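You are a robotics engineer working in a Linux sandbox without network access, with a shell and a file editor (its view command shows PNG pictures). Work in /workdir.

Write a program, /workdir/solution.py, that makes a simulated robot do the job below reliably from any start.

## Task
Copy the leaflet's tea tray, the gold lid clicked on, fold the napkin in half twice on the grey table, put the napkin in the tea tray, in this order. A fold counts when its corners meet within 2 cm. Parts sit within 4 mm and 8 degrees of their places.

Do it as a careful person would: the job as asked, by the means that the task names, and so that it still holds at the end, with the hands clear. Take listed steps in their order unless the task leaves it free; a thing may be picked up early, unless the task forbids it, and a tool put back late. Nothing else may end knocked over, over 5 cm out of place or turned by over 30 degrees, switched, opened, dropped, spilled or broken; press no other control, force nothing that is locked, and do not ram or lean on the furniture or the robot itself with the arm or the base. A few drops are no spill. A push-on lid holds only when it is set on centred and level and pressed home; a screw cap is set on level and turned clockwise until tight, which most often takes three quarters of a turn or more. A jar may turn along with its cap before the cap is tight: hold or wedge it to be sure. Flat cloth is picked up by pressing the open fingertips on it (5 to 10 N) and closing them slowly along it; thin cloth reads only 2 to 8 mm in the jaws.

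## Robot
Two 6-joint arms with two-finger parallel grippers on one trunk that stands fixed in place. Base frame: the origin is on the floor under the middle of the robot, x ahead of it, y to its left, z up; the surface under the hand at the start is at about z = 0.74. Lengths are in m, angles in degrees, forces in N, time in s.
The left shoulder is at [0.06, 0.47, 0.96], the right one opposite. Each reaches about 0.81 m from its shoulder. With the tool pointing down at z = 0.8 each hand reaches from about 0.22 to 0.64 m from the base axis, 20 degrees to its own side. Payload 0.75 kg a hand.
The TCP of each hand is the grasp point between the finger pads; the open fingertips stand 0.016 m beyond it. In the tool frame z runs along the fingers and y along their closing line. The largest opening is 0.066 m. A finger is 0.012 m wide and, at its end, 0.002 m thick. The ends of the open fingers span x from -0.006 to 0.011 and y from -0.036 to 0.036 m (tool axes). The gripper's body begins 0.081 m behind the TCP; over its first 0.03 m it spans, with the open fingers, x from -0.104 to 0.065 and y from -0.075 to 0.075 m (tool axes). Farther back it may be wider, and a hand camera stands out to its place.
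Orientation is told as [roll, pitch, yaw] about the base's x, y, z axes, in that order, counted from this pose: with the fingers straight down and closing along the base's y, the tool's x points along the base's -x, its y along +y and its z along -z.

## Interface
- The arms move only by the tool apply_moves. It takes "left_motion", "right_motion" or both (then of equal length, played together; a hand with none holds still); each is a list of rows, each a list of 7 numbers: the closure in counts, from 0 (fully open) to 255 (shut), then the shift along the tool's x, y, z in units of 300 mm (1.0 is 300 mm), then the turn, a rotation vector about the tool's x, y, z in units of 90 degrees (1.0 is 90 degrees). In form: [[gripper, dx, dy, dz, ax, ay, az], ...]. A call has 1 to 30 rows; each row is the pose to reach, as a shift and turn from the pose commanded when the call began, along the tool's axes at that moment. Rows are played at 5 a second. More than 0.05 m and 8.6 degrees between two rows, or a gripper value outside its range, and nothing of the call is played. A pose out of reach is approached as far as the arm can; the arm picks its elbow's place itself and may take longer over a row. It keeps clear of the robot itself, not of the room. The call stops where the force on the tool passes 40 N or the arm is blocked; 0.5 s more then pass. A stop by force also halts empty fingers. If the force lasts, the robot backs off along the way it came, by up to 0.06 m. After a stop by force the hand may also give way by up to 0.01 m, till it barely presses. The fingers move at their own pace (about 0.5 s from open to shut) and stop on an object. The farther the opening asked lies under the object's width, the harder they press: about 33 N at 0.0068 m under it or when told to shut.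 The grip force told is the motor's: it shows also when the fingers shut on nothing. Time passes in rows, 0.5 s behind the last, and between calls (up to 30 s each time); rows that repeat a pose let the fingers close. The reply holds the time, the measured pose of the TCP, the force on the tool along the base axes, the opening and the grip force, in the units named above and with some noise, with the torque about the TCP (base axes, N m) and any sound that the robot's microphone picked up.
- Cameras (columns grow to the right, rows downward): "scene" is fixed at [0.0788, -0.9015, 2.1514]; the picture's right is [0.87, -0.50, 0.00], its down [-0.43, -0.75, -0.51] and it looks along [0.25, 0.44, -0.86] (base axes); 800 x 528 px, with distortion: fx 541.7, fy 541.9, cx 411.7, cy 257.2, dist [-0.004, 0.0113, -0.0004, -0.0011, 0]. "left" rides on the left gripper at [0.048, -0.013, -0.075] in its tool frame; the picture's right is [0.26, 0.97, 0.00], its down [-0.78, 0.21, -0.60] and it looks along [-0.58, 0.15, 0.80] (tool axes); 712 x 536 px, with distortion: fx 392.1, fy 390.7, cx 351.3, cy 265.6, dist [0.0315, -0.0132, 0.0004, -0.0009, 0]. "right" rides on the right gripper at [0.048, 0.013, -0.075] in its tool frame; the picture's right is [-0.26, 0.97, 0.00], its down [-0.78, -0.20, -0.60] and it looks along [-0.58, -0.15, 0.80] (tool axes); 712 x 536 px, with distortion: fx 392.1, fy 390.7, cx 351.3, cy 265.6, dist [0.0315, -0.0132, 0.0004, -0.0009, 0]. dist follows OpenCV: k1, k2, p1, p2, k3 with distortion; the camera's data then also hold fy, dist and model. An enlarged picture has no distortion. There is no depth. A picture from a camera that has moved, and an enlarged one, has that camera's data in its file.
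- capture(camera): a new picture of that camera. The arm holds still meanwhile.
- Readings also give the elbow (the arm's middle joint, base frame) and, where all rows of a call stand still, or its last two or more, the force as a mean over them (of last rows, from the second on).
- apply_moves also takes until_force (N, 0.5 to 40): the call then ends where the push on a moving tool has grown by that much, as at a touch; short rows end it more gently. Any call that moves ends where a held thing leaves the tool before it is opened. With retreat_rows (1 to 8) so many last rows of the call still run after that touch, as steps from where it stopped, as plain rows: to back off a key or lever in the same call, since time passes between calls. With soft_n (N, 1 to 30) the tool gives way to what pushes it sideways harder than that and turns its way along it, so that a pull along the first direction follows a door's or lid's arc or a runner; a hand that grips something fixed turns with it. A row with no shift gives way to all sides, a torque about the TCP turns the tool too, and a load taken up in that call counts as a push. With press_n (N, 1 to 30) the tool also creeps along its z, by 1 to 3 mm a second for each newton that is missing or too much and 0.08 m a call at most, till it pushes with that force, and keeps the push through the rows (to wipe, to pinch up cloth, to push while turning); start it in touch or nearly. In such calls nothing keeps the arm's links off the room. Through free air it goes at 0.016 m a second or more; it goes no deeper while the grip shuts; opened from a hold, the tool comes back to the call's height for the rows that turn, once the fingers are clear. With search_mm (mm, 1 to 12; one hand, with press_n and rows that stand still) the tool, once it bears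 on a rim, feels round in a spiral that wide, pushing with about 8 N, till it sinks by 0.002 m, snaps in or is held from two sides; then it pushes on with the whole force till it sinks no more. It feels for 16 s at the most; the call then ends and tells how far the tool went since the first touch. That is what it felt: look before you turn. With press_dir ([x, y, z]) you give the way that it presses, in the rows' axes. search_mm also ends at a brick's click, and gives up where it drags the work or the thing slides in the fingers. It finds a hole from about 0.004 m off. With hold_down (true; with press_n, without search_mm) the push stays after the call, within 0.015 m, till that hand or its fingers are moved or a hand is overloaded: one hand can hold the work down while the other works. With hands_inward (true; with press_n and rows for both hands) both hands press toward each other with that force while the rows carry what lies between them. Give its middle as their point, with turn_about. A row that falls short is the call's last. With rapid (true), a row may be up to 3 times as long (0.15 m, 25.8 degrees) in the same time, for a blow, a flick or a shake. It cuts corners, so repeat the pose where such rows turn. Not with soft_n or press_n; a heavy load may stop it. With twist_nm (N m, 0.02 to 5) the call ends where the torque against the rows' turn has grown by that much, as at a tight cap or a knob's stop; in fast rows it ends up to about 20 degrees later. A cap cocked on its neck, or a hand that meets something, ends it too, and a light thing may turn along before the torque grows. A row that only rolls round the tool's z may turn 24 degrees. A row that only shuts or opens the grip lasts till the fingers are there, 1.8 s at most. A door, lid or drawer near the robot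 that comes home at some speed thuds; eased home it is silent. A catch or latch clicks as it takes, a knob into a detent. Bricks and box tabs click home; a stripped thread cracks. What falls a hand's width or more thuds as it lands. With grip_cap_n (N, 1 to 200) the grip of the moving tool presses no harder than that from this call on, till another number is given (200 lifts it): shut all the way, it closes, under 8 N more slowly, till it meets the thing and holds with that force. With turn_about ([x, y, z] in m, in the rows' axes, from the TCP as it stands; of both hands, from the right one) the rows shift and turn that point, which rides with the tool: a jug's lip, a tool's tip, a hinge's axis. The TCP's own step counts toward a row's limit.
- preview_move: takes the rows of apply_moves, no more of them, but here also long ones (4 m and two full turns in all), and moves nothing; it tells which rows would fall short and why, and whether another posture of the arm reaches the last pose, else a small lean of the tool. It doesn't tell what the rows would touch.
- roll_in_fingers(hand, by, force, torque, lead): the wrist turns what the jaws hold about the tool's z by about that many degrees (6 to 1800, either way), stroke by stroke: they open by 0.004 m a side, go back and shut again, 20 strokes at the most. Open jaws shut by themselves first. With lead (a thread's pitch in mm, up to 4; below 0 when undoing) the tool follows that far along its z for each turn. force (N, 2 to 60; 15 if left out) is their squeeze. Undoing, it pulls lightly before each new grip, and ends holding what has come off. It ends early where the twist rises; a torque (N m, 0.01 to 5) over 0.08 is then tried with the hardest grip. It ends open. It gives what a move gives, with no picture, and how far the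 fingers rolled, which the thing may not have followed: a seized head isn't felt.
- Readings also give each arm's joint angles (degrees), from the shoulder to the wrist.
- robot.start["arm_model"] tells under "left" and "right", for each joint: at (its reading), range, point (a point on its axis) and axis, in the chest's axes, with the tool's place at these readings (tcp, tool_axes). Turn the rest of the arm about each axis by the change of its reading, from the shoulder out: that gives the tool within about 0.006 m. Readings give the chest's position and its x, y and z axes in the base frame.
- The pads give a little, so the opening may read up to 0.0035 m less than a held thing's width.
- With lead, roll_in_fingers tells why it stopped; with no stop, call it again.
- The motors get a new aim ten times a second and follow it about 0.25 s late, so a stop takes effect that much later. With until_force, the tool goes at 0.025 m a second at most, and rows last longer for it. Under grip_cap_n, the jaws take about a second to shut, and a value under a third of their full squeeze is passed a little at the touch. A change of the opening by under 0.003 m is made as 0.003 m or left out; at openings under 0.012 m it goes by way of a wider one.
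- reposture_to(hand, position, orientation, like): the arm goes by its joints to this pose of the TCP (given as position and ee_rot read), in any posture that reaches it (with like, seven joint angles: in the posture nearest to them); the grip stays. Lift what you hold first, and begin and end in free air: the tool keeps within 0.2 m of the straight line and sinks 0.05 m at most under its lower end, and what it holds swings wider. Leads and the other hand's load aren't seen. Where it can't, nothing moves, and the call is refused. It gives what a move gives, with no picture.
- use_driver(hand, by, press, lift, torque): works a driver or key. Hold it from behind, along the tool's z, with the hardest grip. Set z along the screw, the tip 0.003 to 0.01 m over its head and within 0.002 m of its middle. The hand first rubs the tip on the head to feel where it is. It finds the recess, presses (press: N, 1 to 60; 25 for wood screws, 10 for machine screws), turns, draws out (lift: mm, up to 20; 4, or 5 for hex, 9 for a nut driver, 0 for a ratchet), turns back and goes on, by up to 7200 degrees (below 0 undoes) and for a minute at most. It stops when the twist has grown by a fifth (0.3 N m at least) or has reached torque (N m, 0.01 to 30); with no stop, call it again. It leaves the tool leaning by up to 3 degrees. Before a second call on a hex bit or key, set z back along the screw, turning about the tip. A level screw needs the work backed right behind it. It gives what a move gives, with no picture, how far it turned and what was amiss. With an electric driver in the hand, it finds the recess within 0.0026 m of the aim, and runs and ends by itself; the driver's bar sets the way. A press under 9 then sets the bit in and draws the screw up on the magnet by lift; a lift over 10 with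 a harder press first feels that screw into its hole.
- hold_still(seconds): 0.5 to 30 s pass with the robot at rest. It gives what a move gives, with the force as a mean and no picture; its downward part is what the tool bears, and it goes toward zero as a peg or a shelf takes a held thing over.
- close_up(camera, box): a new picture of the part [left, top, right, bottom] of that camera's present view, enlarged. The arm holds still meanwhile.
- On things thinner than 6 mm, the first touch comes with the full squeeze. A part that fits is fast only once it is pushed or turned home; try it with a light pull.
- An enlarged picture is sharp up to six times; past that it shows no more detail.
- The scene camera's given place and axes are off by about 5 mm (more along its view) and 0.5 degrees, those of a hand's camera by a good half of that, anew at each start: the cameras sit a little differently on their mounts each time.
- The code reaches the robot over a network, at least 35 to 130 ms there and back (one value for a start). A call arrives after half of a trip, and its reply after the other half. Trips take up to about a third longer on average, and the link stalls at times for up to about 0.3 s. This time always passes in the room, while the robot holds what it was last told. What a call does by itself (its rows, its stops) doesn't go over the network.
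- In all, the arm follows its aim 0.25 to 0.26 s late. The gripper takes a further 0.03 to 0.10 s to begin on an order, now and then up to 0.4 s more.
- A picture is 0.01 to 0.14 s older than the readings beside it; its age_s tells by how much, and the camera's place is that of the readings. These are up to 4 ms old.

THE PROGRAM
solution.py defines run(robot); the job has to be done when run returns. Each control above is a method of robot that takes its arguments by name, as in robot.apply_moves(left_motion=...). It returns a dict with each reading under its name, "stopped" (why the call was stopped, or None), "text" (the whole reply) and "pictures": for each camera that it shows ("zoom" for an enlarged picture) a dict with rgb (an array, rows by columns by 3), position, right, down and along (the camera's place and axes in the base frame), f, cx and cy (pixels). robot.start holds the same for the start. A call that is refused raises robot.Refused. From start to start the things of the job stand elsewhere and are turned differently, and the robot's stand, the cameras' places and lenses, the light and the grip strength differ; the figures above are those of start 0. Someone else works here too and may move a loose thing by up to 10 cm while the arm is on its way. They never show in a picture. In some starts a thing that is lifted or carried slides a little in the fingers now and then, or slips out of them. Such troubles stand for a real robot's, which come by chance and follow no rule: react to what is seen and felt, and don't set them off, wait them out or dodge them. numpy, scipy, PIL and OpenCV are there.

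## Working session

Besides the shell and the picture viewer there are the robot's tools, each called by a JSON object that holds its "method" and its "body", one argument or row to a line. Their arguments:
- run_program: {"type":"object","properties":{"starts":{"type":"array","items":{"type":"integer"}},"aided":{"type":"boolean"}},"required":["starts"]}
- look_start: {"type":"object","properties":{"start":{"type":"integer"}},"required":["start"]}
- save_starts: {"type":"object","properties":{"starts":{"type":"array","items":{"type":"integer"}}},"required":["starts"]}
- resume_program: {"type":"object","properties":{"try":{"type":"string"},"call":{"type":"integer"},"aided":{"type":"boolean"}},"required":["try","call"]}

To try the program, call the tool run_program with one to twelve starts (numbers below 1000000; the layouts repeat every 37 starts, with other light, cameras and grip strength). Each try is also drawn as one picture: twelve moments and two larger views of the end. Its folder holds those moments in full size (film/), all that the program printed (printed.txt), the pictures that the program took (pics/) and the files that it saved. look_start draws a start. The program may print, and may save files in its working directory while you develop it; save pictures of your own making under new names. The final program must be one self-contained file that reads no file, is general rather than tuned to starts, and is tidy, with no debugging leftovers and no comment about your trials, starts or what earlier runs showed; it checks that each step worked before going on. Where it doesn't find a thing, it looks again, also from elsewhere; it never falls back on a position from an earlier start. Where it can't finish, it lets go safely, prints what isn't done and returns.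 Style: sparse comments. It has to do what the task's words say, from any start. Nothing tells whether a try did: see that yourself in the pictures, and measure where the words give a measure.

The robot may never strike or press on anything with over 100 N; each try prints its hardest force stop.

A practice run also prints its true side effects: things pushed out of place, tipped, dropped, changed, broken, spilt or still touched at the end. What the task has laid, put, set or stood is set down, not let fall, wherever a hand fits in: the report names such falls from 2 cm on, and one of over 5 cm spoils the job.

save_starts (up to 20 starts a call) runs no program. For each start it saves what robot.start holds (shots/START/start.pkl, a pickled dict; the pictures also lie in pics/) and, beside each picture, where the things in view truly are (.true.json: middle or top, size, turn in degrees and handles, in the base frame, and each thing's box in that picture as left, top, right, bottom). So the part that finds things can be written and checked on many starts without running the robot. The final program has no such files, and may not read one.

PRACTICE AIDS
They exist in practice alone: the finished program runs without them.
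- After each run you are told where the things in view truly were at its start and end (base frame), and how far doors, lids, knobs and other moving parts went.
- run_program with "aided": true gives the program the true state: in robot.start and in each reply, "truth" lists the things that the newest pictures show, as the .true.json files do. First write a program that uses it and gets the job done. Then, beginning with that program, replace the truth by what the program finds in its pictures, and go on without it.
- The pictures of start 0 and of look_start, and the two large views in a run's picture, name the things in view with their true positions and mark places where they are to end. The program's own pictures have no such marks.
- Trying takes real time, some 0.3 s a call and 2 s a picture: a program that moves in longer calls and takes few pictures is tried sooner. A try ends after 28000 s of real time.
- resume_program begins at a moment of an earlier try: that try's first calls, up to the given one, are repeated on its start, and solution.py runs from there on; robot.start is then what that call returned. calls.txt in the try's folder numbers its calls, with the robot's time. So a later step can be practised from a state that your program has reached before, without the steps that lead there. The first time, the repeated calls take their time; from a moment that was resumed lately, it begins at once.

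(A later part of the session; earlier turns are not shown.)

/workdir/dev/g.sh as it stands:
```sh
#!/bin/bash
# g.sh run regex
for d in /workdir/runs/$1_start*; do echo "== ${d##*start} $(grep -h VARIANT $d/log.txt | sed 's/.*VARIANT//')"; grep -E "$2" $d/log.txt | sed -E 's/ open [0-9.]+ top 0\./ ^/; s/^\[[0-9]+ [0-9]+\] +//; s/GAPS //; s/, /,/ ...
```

View /workdir/dev/n095.jpg

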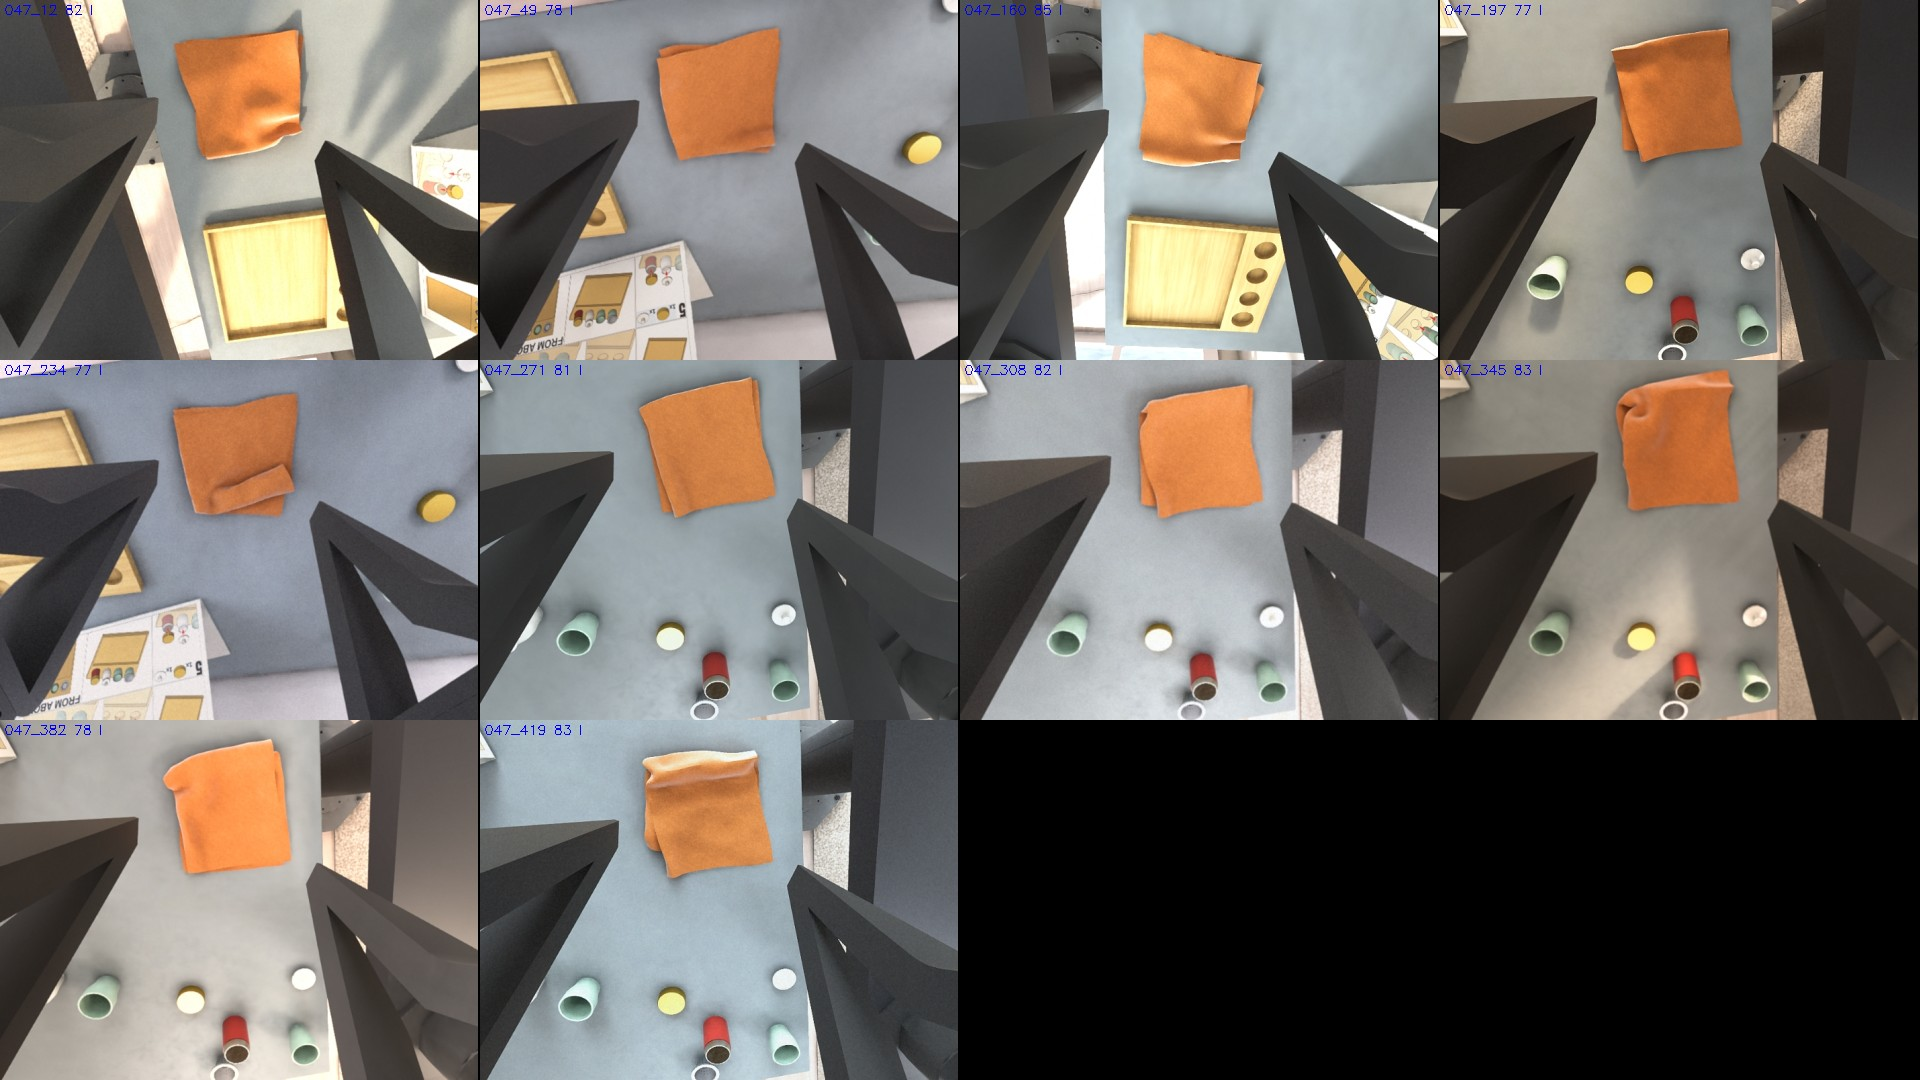

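```bash
cd /workdir; grep -l "2 spread\|2 free" runs/*/log.txt | cut -d/ -f2 | cut -c1-3 | uniq -c; for r in $(grep -l "2 spread\|2 free" runs/*/log.txt | cut -d/ -f2 | cut -c1-3 | uniq | tail -2); do echo RUN $r; dev/g.sh $r "PINCH 2|2 mid|2 laid|2 free|FOLD 2" 120 | head -70; done
```

```text
     10 030
     10 031
     10 032
     10 035
RUN 032
== 12  {'op': 0.044, 'e': 0.0015, 'F': 7, 'tilt': 0, 'rel': 0.066, 'sweep': 0}
PINCH 2 [0.0041,0.0017] behind 0.16 1
2 mid [[-8,-5,-1],[1,1,0],[-123,-8,122],[-114,-2,123]] ^88
2 laid [[-7,-5,0],[0,1,0],[-38,-12,14],[-31,-6,14]] ^784
2 free [[-8,-5,0],[-2,8,-7],[-57,-14,11],[-51,-1,4]] ^785
FOLD 2 [[-9,-1,-1],[-57,41,-10],[8,-22,14],[-40,20,5]] ^782
== 123  {'op': 0.047, 'e': 0.0015, 'F': 7, 'tilt': 0, 'rel': 0.02, 'sweep': 0.03}
PINCH 2 [0.002,0.0073] behind 0.44 1
PINCH 2 [0.0034,0.0071] behind 0 1
2 mid [[-8,-6,0],[-3,12,-10],[-108,-36,140],[-103,-18,130]] ^894
2 laid [[-9,-7,0],[-3,11,-12],[-39,-47,31],[-33,-29,19]] ^785
2 free [[-10,-6,-1],[-80,16,-13],[20,-48,15],[-50,-26,3]] ^771
FOLD 2 [[-8,-7,-1],[-81,2,-13],[28,-41,15],[-45,-32,3]] ^77
== 160  {'op': 0.044, 'e': 0.0015, 'F': 7, 'tilt': 20, 'rel': 0.066, 'sweep': 0}
PINCH 2 [0.0022,0.0022] behind 0.12 1
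2 mid [[-9,-1,0],[-2,8,-10],[-126,-5,128],[-119,4,118]] ^878
2 laid [[-9,-1,-1],[-6,8,-10],[-38,-6,20],[-35,3,11]] ^771
2 free [[-9,-1,0],[-66,0,-17],[-20,-5,28],[-77,-4,11]] ^769
FOLD 2 [[-9,1,-1],[-60,8,-25],[-27,0,28],[-78,7,4]] ^77
== 197  {'op': 0.047, 'e': 0.0015, 'F': 7, 'tilt': 20, 'rel': 0.066, 'sweep': 0}
PINCH 2 [0.0062,0.0071] behind 0.12 1
2 mid [[-6,-4,-1],[0,-2,-10],[-120,-21,129],[-114,-19,120]] ^886
2 laid [[-6,-4,-1],[-3,-3,-9],[-36,-24,19],[-33,-23,11]] ^775
2 free [[-6,-4,0],[-35,-6,12],[10,-16,15],[-19,-18,27]] ^784
FOLD 2 [[-6,-5,-1],[-21,-1,2],[11,-11,15],[-4,-7,18]] ^765
== 234  {'op': 0.044, 'e': 0.0015, 'F': 7, 'tilt': 0, 'rel': 0.02, 'sweep': 0.03}
PINCH 2 [0.0055,0.006] behind 0 1
2 mid [[-6,-3,-1],[-2,0,-33],[-121,-22,154],[-117,-19,122]] ^896
2 laid [[-5,-3,0],[-2,-1,-34],[-34,-17,48],[-31,-15,14]] ^789
2 free [[-5,-4,-1],[-18,-1,13],[14,-8,0],[1,-5,14]] ^778
FOLD 2 [[-4,-4,-1],[-8,0,6],[15,-3,0],[11,1,7]] ^784
== 271  {'op': 0.047, 'e': 0.0015, 'F': 7, 'tilt': 20, 'rel': 0.02, 'sweep': 0.03}
PINCH 2 [0.0042,0.005] behind 0.12 1
2 mid [[-10,-4,-1],[-22,-127,-113],[-124,-25,127],[-136,-148,15]] ^884
2 laid [[-10,-5,-1],[-97,-118,3],[-36,-26,17],[-123,-139,21]] ^775
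2 free [[-10,-5,-1],[-125,-123,-3],[-6,-17,22],[-121,-135,20]] ^773
FOLD 2 [[-9,-6,0],[-80,-150,-1],[7,-10,16],[-64,-154,15]] ^775
== 308  {'op': 0.044, 'e': 0.0015, 'F': 7, 'tilt': 20, 'rel': 0.066, 'sweep': 0}
PINCH 2 [0.0054,0.0068] behind 0 1
2 mid [[-9,-4,-1],[-73,-149,-127],[-127,-3,126],[-191,-148,0]] ^883
2 laid [[-9,-4,-1],[-145,-143,-16],[-40,-7,15],[-176,-146,0]] ^78
2 free [[-9,-4,-1],[-124,-144,-6],[-68,-9,5],[-183,-149,0]] ^774
FOLD 2 [[-8,-6,-1],[-149,-163,-14],[-8,-16,13],[-149,-173,0]] ^774
== 345  {'op': 0.047, 'e': 0.0015, 'F': 7, 'tilt': 0, 'rel': 0.066, 'sweep': 0}
PINCH 2 [0.0029,0.008] behind 0 1
2 mid [[3,-18,0],[0,-3,-11],[-104,-39,130],[-107,-24,119]] ^886
2 laid [[4,-19,0],[1,-3,-11],[-30,-52,20],[-33,-36,9]] ^776
2 free [[4,-19,0],[10,-3,-7],[-49,-45,12],[-43,-29,5]] ^777
FOLD 2 [[8,-19,0],[3,-3,-4],[-13,-47,24],[-18,-31,20]] ^773
== 49  {'op': 0.047, 'e': 0.0015, 'F': 7, 'tilt': 20, 'rel': 0.066, 'sweep': 0}
PINCH 2 [0.0026,0.0068] behind 0 1
2 mid [[-5,-11,0],[0,0,-3],[-121,-36,124],[-116,-25,121]] ^881
2 laid [[-5,-12,0],[0,0,-3],[-37,-41,15],[-32,-29,12]] ^771
2 free [[-5,-12,0],[-15,15,-8],[-54,-56,12],[-64,-29,4]] ^769
FOLD 2 [[-3,-12,0],[-111,-17,-26],[40,-41,29],[-68,-46,3]] ^77
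== 86  {'op': 0.044, 'e': 0.0015, 'F': 7, 'tilt': 20, 'rel': 0.02, 'sweep': 0.03}
PINCH 2 [0.0041,0.0017] behind 0 1
2 mid [[-8,-5,0],[-1,0,-11],[-123,-17,132],[-116,-12,121]] ^886
2 laid [[-8,-5,-1],[-5,-1,-9],[-35,-16,20],[-32,-12,12]] ^774
2 free [[-9,-5,0],[-68,-6,-8],[17,-8,14],[-42,-9,6]] ^785
FOLD 2 [[-7,-7,-1],[-19,-13,4],[20,-2,11],[8,-8,16]] ^771
RUN 035
== 12  {'lift': (0.135, 0.05, 0.06), 'op': 0.045, 's': 0.04, 'hd': 0, 'lean': 26, 'tilt': 15, 'deep': 0.012}
2 mid [[10,8,0],[-33,6,-13],[1,-77,77],[-42,-79,64]] ^828
2 laid [[10,7,-1],[-12,-18,23],[35,-24,12],[13,-49,36]] ^785
2 free [[10,7,0],[-23,-24,12],[28,-8,22],[-5,-39,34]] ^783
FOLD 2 [[10,7,0],[-23,-24,12],[28,-8,22],[-5,-39,34]] ^783
== 123  {'lift': (0.13, 0.02, 0.085), 'op': 0.045, 's': 0.04, 'hd': 0, 'lean': 26, 'tilt': 15, 'deep': 0.014}
2 mid [[5,-6,0],[12,-1,9],[87,-143,13],[94,-138,22]] ^836
2 laid [[5,-6,0],[12,-2,7],[84,-125,13],[91,-121,20]] ^775
2 free [[5,-6,0],[9,-6,4],[91,-117,8],[95,-117,12]] ^785
FOLD 2 [[5,-6,0],[9,-6,4],[91,-117,8],[95,-117,12]] ^785
== 160  {'lift': (0.1, 0.09, 0.08), 'op': 0.045, 's': 0.04, 'hd': 0, 'lean': 26, 'tilt': 15, 'deep': 0.002}
2 mid [[8,-4,0],[13,-24,7],[101,-119,15],[106,-139,22]] ^84
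2 laid [[7,-4,0],[11,-26,15],[90,-109,8],[94,-131,23]] ^775
2 free [[7,-4,0],[7,-29,16],[95,-106,6],[95,-131,22]] ^785
FOLD 2 [[7,-4,0],[7,-29,16],[94,-106,6],[94,-131,22]] ^784
== 197  {'lift': (0.135, 0.05, 0.06), 'op': 0.038, 's': 0.04, 'hd': 0, 'lean': 33, 'tilt': 8, 'deep': 0.012}
2 mid [[6,5,-1],[-21,0,-8],[-8,-66,87],[-35,-71,80]] ^829
2 laid [[5,5,-1],[-19,-14,-2],[22,-21,19],[-2,-40,18]] ^777
2 free [[6,5,-1],[-24,-16,-10],[25,-28,12],[-5,-49,3]] ^774
FOLD 2 [[6,5,-1],[-24,-16,-10],[25,-28,12],[-5,-49,3]] ^774
== 234  {'lift': (0.12, 0.05, 0.085), 'op': 0.038, 's': 0.04, 'hd': 0, 'lean': 33, 'tilt': 8, 'deep': 0.01}
2 mid [[9,17,-1],[-83,-19,56],[61,-36,51],[-31,-72,108]] ^849
2 laid [[8,17,-1],[-86,-28,35],[87,2,11],[-7,-43,47]] ^788
2 free [[9,18,-1],[-84,-79,1],[85,9,2],[-8,-88,4]] ^78
FOLD 2 [[9,18,-1],[-84,-79,1],[85,9,2],[-8,-88,4]] ^78
== 271  {'lift': (0.105, 0.06, 0.1), 'op': 0.038, 's': 0.04, 'hd': 0, 'lean': 33, 'tilt': 8, 'deep': 0.006}
2 mid [[2,6,-1],[-84,-64,74],[74,-16,1],[-12,-86,76]] ^835
2 laid [[3,6,-2],[-70,-7,8],[72,-27,-1],[-1,-40,9]] ^778
2 free [[3,6,0],[-75,-13,-1],[70,-23,1],[-8,-42,0]] ^779
FOLD 2 [[3,6,0],[-75,-13,-1],[70,-23,1],[-8,-42,0]] ^779
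== 308  {'lift': (0.13, 0.02, 0.085), 'op': 0.038, 's': 0.04, 'hd': 0, 'lean': 33, 'tilt': 8, 'deep': 0.014}
2 mid [[8,15,-1],[-62,-28,31],[18,-54,46],[-52,-97,78]] ^834
2 laid [[8,15,-1],[-69,-16,0],[71,18,23],[-6,-13,24]] ^774
2 free [[8,14,-1],[-45,-7,1],[46,13,1],[-7,-8,3]] ^782
FOLD 2 [[8,14,-1],[-45,-7,1],[46,13,1],[-7,-8,3]] ^782
== 345  {'lift': (0.1, 0.09, 0.08), 'op': 0.038, 's': 0.04, 'hd': 0, 'lean': 33, 'tilt': 8, 'deep': 0.002}
2 mid [[4,-8,0],[-69,-46,70],[28,-34,13],[-45,-72,83]] ^839
2 laid [[4,-8,-1],[-22,-6,27],[38,-26,0],[12,-24,28]] ^774
2 free [[4,-8,-1],[-13,40,-2],[36,-27,1],[19,21,0]] ^776
FOLD 2 [[4,-8,-1],[-13,40,-2],[36,-27,1],[19,21,0]] ^776
== 49  {'lift': (0.12, 0.05, 0.085), 'op': 0.045, 's': 0.04, 'hd': 0, 'lean': 26, 'tilt': 15, 'deep': 0.01}
2 mid [[3,-10,-1],[21,18,2],[67,-106,4],[85,-78,7]] ^841
2 laid [[3,-10,-1],[26,26,-1],[71,-103,2],[94,-67,2]] ^78
2 free [[2,-10,-1],[28,28,-5],[72,-107,6],[98,-69,2]] ^784
FOLD 2 [[2,-10,-1],[28,28,-5],[72,-107,6],[98,-69,2]] ^784
== 86  {'lift': (0.105, 0.06, 0.1), 'op': 0.045, 's': 0.04, 'hd': 0, 'lean': 26, 'tilt': 15, 'deep': 0.006}
2 mid [[3,-3,-1],[-47,28,79],[25,-92,11],[-25,-61,91]] ^844
2 laid [[3,-3,-1],[-31,63,6],[47,-77,17],[13,-11,24]] ^776
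2 free [[3,-3,-1],[1,108,-17],[46,-81,16],[44,30,0]] ^777
FOLD 2 [[3,-3,-1],[1,108,-17],[46,-81,16],[44,30,0]] ^777
```

```bash
cd /workdir; for r in 036 037 038 039 040 041 042 044 045; do echo "RUN $r: $(grep -h 'V.update' runs/${r}_start12/solution.py | tail -1 | cut -c1-260)"; grep -h "row=\[" runs/${r}_start12/solution.py | cut -c1-330; done; cat dev/e31.py | head -30; python dev/e31.py 043 044 045 046 047 | cut -c1-170
```

```text
RUN 036: 
RUN 037:     V.update(t1=t1/1000,spin=spin,lean=lean,inset=inset/1000,t2=.001,dl=0); LOG('VARIANT',V)
RUN 038:     V.update(s=s/1000,lean=lean,inset=inset/1000,t2=t2/1000,tilt1=tilt1/1000,mode=mode,extra=extra/1000); LOG('VARIANT',V)
RUN 039:     V.update(li=li/1000,ll=ll,end=end/1000,ext=ext/1000,h=h/1000,t2=t2/1000); LOG('VARIANT',list(V.values())); V.update(tilt1=0,mode='low',extra=.006); V['in']=.003
RUN 040:     V.update(zip(('in','t2','depth','extra','off'),np.array(row[:5])/1000)); V.update(rolls=row[5],tilt1=0,ll=18,end=.01,ext=0,h=.016); LOG('VARIANT',row)
    row=[(3.5,3,42,2,0,(15,30)),(4.5,3,30,2,0,(15,30)),(5.5,3,42,2,-20,(15,30)),(3.5,4,30,6,0,(0,10)),(4.5,4,42,6,0,(0,10)),(5.5,4,42,2,0,(0,10)),(3.5,3,50,2,0,(0,10)),(4.5,3,30,2,-20,(0,10)),(5.5,3,30,2,0,(0,10)),(3.5,4,42,2,-20,(0,10)),(4.5,4,42,2,0,(-10,0)),(4.5,3,42,2,15,(0,10))][k]
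RUN 041:     V.update(dl=row[0]/1000,dr=row[1]/1000,pin=row[2],F=row[3],H=row[4]/1000,rolls=(row[5],row[5]+10),tilt1=0,ll=18,end=.01,ext=0,h=.016,t2=.003,depth=.03,extra=.003,off=0); V['in']=.004; LOG('VARIANT',row)
    row=[(1.5,2,1,5,30,0),(4.5,2,1,9,30,0),(7.5,2,0,5,40,0),(1.5,3,0,9,40,0),(4.5,3,1,5,30,15),(7.5,3,1,9,30,15),(3,2,0,5,30,-15),(6,2,0,9,30,-15),(3,3,1,5,40,15),(6,3,1,9,40,15),(3,1,0,13,30,0),(6,1,1,13,30,15)][k]
RUN 042:     V.update(mode=row[0],more=row[2]/1000,lift=row[3]/1000,dl=.003,dr=.001,F=9,H=.03,rolls=(0,10),tilt1=0,ll=18,end=.01,ext=0,h=.016,t2=.0015,depth=.03,extra=.003,off=0); V['in']=row[1]/1000; LOG('VARIANT',row)
    row=[('A',11,0,0),('A',15,0,0),('A',20,0,0),('B',12,0,15),('B',16,0,30),('B',22,0,30),('C',4,12,0),('C',4,16,0),('C',4,22,0),('D',4,9,0),('D',4,13,0),('D',4,18,0)][k]
RUN 044:     V.update(li=.016,dl=.002,dr=.001,F=9,H=.033,tilt1=0,end=.38,yc=.065,h=.016,lt=row[0],rt=row[1],t2=row[2]/1000,stand=row[3]/1000,ell=row[4]/1000,extra=.003); V['in']=.011; LOG('VARIANT',row)
    row=[(10,0,0,18,90),(28,0,0,24,60),(42,0,0,18,60),(10,0,-1.5,24,60),(28,0,-1.5,18,90),(42,0,-1.5,24,90),(10,15,0,24,90),(28,15,0,18,60),(42,15,0,24,60),(10,15,-1.5,18,60),(28,15,-1.5,24,90),(42,15,-1.5,18,90)][k]
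RUN 045:     V.update(li=.016,dl=.002,dr=.002,F=9,H=.033,tilt1=0,end=.36,yc=.065,h=.016,lt=10,rt=row[3]*.75,t2=-.001,stand=.024,ell=.075,extra=.003,rubR=row[0]/1000,rubL=row[1]/1000,oh=row[2]/1000); V['in']=.012; LOG('VARIANT',row)
    row=[(9,0,5,0),(13,0,5,20),(18,0,5,0),(9,9,5,20),(13,9,5,0),(18,9,5,20),(9,0,11,20),(13,0,11,0),(18,0,11,20),(9,9,11,0),(13,9,11,20),(18,9,11,0)][k]
import re,glob,sys,ast,pickle,numpy as np
for run in sys.argv[1:]:
  for f in sorted(glob.glob(f'/workdir/runs/{run}_start*/log.txt')):
    t=open(f).read(); L=pickle.load(open(f[:-3]+'pkl','rb'))
    def K(tag):
        m=re.search(r'\[(\d+) \d+\] '+tag+' GAPS',t)
        if not m: return None
        n=int(m.group(1)); k=None
        for name,kw,d,l in L:
            if name!='mark' and d['n']<=n:
                for x in d.get('truth') or []:
                    if x['name']=='napkin' and 'own_corners' in x: k=np.array(x['own_corners'])*1000
        return k
    a,b=K('FOLD 1'),K('2 pinched'); sp=re.search(r'SPREAD (\d+)',t); ins=re.search(r'inset (.*)',t)
    if a is None or b is None: continue
    u=a[0]-a[1]; u/=np.linalg.norm(u); d=(b-a)@u
    h=re.search(r'2 hang0? GAPS (\[\[.*?\]\])',t); h=ast.literal_eval(h.group(1))
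    print(run,f.split('start')[1].split('/')[0].ljust(4),'ins',ins.group(1).ljust(10),'moves k0 %4.0f k1 %4.0f | k3 %4.0f k2 %4.0f'%(d[0],d[1],d[3],d[2]),'| top %4.1f bot %4.1f'%((d[0]+d[1])/2,(d[2]+d[3])/2),'h',h[0],h[1],'S',sp and sp.group(1))
043 12   ins 10.2 12.6  moves k0  -21 k1   21 | k3  -18 k2   22 | top  0.1 bot  2.1 h [10, -3, -4] [7, 4, -6] S 42
043 123  ins 15.0 16.2  moves k0    7 k1   32 | k3    7 k2   31 | top 19.3 bot 18.8 h [25, 10, 0] [12, -5, 0] S 108
043 160  ins 10.2 11.4  moves k0  -16 k1   23 | k3  -16 k2   26 | top  3.5 bot  5.0 h [12, -2, -3] [-2, 1, -4] S 16
043 197  ins 9.4 11.8   moves k0  -20 k1   20 | k3  -16 k2   24 | top -0.0 bot  4.0 h [15, -16, -3] [2, 5, -6] S 30
043 234  ins 14.6 10.6  moves k0  -15 k1   27 | k3   -4 k2   17 | top  6.2 bot  6.7 h [104, 39, -27] [173, 0, -30] S 212
043 271  ins 15.8 18.2  moves k0  -17 k1   32 | k3  -11 k2   22 | top  7.5 bot  5.5 h [5, -2, 4] [-7, -1, 0] S 59
043 308  ins 9.0 8.6    moves k0  -24 k1   31 | k3  -22 k2   21 | top  3.5 bot -0.5 h [-11, -6, 11] [14, 0, -20] S 111
043 345  ins 10.6 11.8  moves k0  -16 k1   22 | k3  -13 k2   28 | top  3.0 bot  7.5 h [8, 0, -2] [0, 2, -5] S 21
043 382  ins 15.4 17.4  moves k0  -18 k1   26 | k3  -15 k2   28 | top  4.2 bot  6.6 h [1, 0, -3] [13, 4, -23] S 79
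043 419  ins 15.4 13.4  moves k0  -29 k1   25 | k3  -12 k2   20 | top -2.1 bot  4.1 h [108, 10, -53] [57, 5, -28] S 133
043 49   ins 11.0 12.6  moves k0  -19 k1   23 | k3  -18 k2   23 | top  2.0 bot  2.4 h [14, 0, -4] [3, 8, -9] S 21
043 86   ins 15.4 17.4  moves k0    6 k1   30 | k3    6 k2   29 | top 17.9 bot 17.3 h [6, -1, 0] [72, -19, 0] S 112
044 12   ins 10.2 12.2  moves k0  -26 k1   20 | k3  -30 k2   27 | top -3.1 bot -1.7 h [72, 28, -32] [84, -5, -39] S 113
044 123  ins 11.4 11.0  moves k0  -21 k1   22 | k3  -21 k2   27 | top  0.4 bot  2.9 h [27, 1, -19] [-1, 11, -12] S 39
044 160  ins 9.8 11.8   moves k0  -17 k1   24 | k3  -16 k2   25 | top  3.4 bot  4.3 h [9, -1, -2] [1, 1, -9] S 25
044 197  ins 9.8 11.0   moves k0  -18 k1   21 | k3  -19 k2   22 | top  1.5 bot  1.4 h [15, 0, -3] [2, 6, -10] S 27
044 234  ins 10.6 13.4  moves k0  -20 k1   24 | k3  -17 k2   26 | top  2.1 bot  4.6 h [2, -3, -4] [10, 9, -10] S 32
044 271  ins 11.8 13.0  moves k0  -20 k1   26 | k3  -14 k2   26 | top  3.1 bot  6.1 h [13, -2, -9] [10, 8, -10] S 38
044 308  ins 9.8 11.0   moves k0  -17 k1   23 | k3  -13 k2   28 | top  3.0 bot  7.5 h [12, -2, -1] [0, 7, -6] S 32
044 345  ins 10.6 11.4  moves k0  -18 k1   23 | k3  -15 k2   25 | top  2.4 bot  5.0 h [13, -1, -1] [-2, 1, -5] S 22
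044 382  ins 9.8 13.4   moves k0  -23 k1   26 | k3  -14 k2   26 | top  1.4 bot  5.9 h [4, -1, 2] [20, 7, -37] S 34
044 419  ins 9.4 10.6   moves k0  -21 k1   14 | k3  -27 k2   17 | top -3.4 bot -5.1 h [0, 6, -1] [14, -30, 0] S 74
044 49   ins 6.2 10.6   moves k0  -20 k1   32 | k3  -19 k2   31 | top  6.0 bot  6.1 h [-18, 3, 9] [25, 1, -18] S 25
044 86   ins 10.6 12.6  moves k0  -21 k1   23 | k3  -17 k2   24 | top  1.0 bot  3.5 h [11, 1, -5] [8, 5, -13] S 27
045 12   ins 11.0 11.8  moves k0  -17 k1   22 | k3  -15 k2   25 | top  2.5 bot  5.0 h [8, -1, -4] [0, 0, -7] S 31
045 123  ins 11.8 11.4  moves k0  -19 k1   24 | k3  -23 k2   28 | top  2.4 bot  2.3 h [152, 60, -34] [91, -22, -40] S 201
045 160  ins 11.0 12.2  moves k0  -22 k1   22 | k3  -18 k2   22 | top -0.1 bot  1.9 h [14, -1, -5] [1, -2, -12] S 24
045 197  ins 12.2 13.0  moves k0  -11 k1   27 | k3  -12 k2   25 | top  8.0 bot  6.4 h [148, 35, -32] [149, -22, -45] S 204
045 234  ins 9.4 12.6   moves k0  -18 k1   18 | k3  -18 k2   23 | top -0.0 bot  2.5 h [10, -1, -5] [8, 1, -9] S 29
045 271  ins 9.8 11.4   moves k0  -19 k1   18 | k3  -17 k2   24 | top -0.6 bot  3.7 h [11, -3, -3] [3, 0, -1] S 31
045 308  ins 10.6 13.8  moves k0  -18 k1   23 | k3  -14 k2   27 | top  2.7 bot  6.7 h [3, -1, -5] [8, 11, -7] S 19
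045 345  ins 11.4 12.6  moves k0  -28 k1   18 | k3  -40 k2   21 | top -5.2 bot -9.3 h [14, -20, 15] [13, 15, -25] S 55
045 382  ins 8.6 11.0   moves k0  -31 k1   29 | k3  -18 k2   26 | top -0.8 bot  3.6 h [17, 1, -7] [7, -4, -20] S 28
045 419  ins 11.8 13.0  moves k0  -16 k1   25 | k3  -22 k2   23 | top  4.5 bot  0.4 h [94, 32, -31] [185, -28, -42] S 235
045 49   ins 13.0 13.4  moves k0  -22 k1   24 | k3  -28 k2   24 | top  0.9 bot -2.2 h [3, -9, 9] [-3, 11, -16] S 42
045 86   ins 10.6 11.8  moves k0  -20 k1   20 | k3  -18 k2   22 | top  0.0 bot  2.0 h [12, -1, -4] [8, 0, -14] S 28
046 12   ins 9.4 11.8   moves k0  -20 k1   21 | k3  -18 k2   19 | top  0.6 bot  0.6 h [12, -2, -4] [6, 7, -2] S 19
046 123  ins 12.2 12.6  moves k0    4 k1   19 | k3    9 k2   23 | top 11.6 bot 16.0 h [9, -15, -4] [24, 19, -24] S 108
046 160  ins 11.0 10.6  moves k0  -19 k1   18 | k3  -21 k2   15 | top -0.6 bot -3.0 h [14, -2, -6] [6, 5, -1] S 33
046 197  ins 11.8 13.4  moves k0  -16 k1   18 | k3  -16 k2   20 | top  0.8 bot  1.8 h [5, -4, 1] [1, 10, -4] S 30
046 234  ins 9.0 11.8   moves k0  -19 k1   25 | k3  -22 k2   29 | top  3.0 bot  3.5 h [4, -1, -3] [9, 7, -6] S 20
046 271  ins 9.4 10.2   moves k0  -17 k1   21 | k3  -22 k2   31 | top  2.0 bot  4.7 h [7, -1, 1] [-14, 15, 5] S 25
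046 308  ins 10.6 11.4  moves k0  -18 k1   21 | k3  -19 k2   21 | top  1.4 bot  1.0 h [11, -2, -4] [5, 5, -8] S 26
046 345  ins 9.8 11.4   moves k0  -18 k1   32 | k3  -20 k2   34 | top  7.2 bot  6.9 h [5, -2, -7] [9, 16, -4] S 21
046 382  ins 9.0 7.0    moves k0  -22 k1   28 | k3   -6 k2   22 | top  3.0 bot  8.0 h [143, 40, -32] [94, -44, -28] S 196
046 419  ins 11.8 12.2  moves k0  -16 k1   19 | k3  -18 k2   16 | top  1.5 bot -1.0 h [7, -1, -3] [3, 0, -6] S 27
046 49   ins 11.0 10.2  moves k0  -15 k1   15 | k3  -20 k2   10 | top -0.1 bot -5.0 h [18, -1, -6] [6, 5, -11] S 26
046 86   ins 8.6 12.2   moves k0  -12 k1   17 | k3  -15 k2   21 | top  2.3 bot  3.1 h [9, 0, -3] [-1, 0, -4] S 20
047 12   ins 10.2 11.8  moves k0  -16 k1   24 | k3  -15 k2   20 | top  4.0 bot  2.5 h [15, -7, -7] [6, 8, -13] S None
047 123  ins 13.8 15.4  moves k0  -12 k1   23 | k3    8 k2   22 | top  5.5 bot 14.9 h [144, 38, -35] [136, -41, -33] S None
047 160  ins 10.6 10.6  moves k0  -16 k1   20 | k3  -18 k2   21 | top  2.0 bot  1.5 h [11, -2, -6] [11, 19, -10] S None
047 197  ins 7.0 10.6   moves k0  -18 k1   21 | k3  -17 k2   20 | top  1.6 bot  1.6 h [12, -4, 1] [6, 1, -2] S None
047 234  ins 11.8 12.2  moves k0  -16 k1   21 | k3  -19 k2   21 | top  2.2 bot  0.8 h [6, -8, -3] [3, 3, 1] S None
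047 271  ins 8.2 9.8    moves k0  -19 k1   15 | k3  -17 k2   21 | top -1.9 bot  2.0 h [9, -1, -7] [1, 0, -5] S None
047 308  ins 11.4 11.0  moves k0  -18 k1   20 | k3  -18 k2   20 | top  1.0 bot  1.0 h [16, -1, -4] [5, 3, -3] S None
047 345  ins 9.8 11.4   moves k0  -14 k1   22 | k3  -10 k2   19 | top  3.9 bot  4.4 h [23, -9, 4] [17, 17, -15] S None
047 382  ins 11.4 12.6  moves k0  -20 k1   19 | k3  -27 k2   16 | top -0.5 bot -5.5 h [0, -27, 16] [3, 1, -14] S None
047 419  ins 10.2 10.2  moves k0  -15 k1   21 | k3  -15 k2   20 | top  2.9 bot  2.4 h [18, -1, -4] [4, 7, 2] S None
047 49   ins 11.4 11.8  moves k0  -19 k1   23 | k3  -19 k2   22 | top  2.0 bot  1.5 h [12, -2, -5] [1, 0, -6] S None
047 86   ins 12.6 13.0  moves k0  -14 k1   24 | k3    3 k2   22 | top  4.9 bot 12.4 h [165, 86, -29] [87, -33, -29] S Nonegrep: runs/036_start12/solution.py: No such file or directory
grep: runs/036_start12/solution.py: No such file or directory
```

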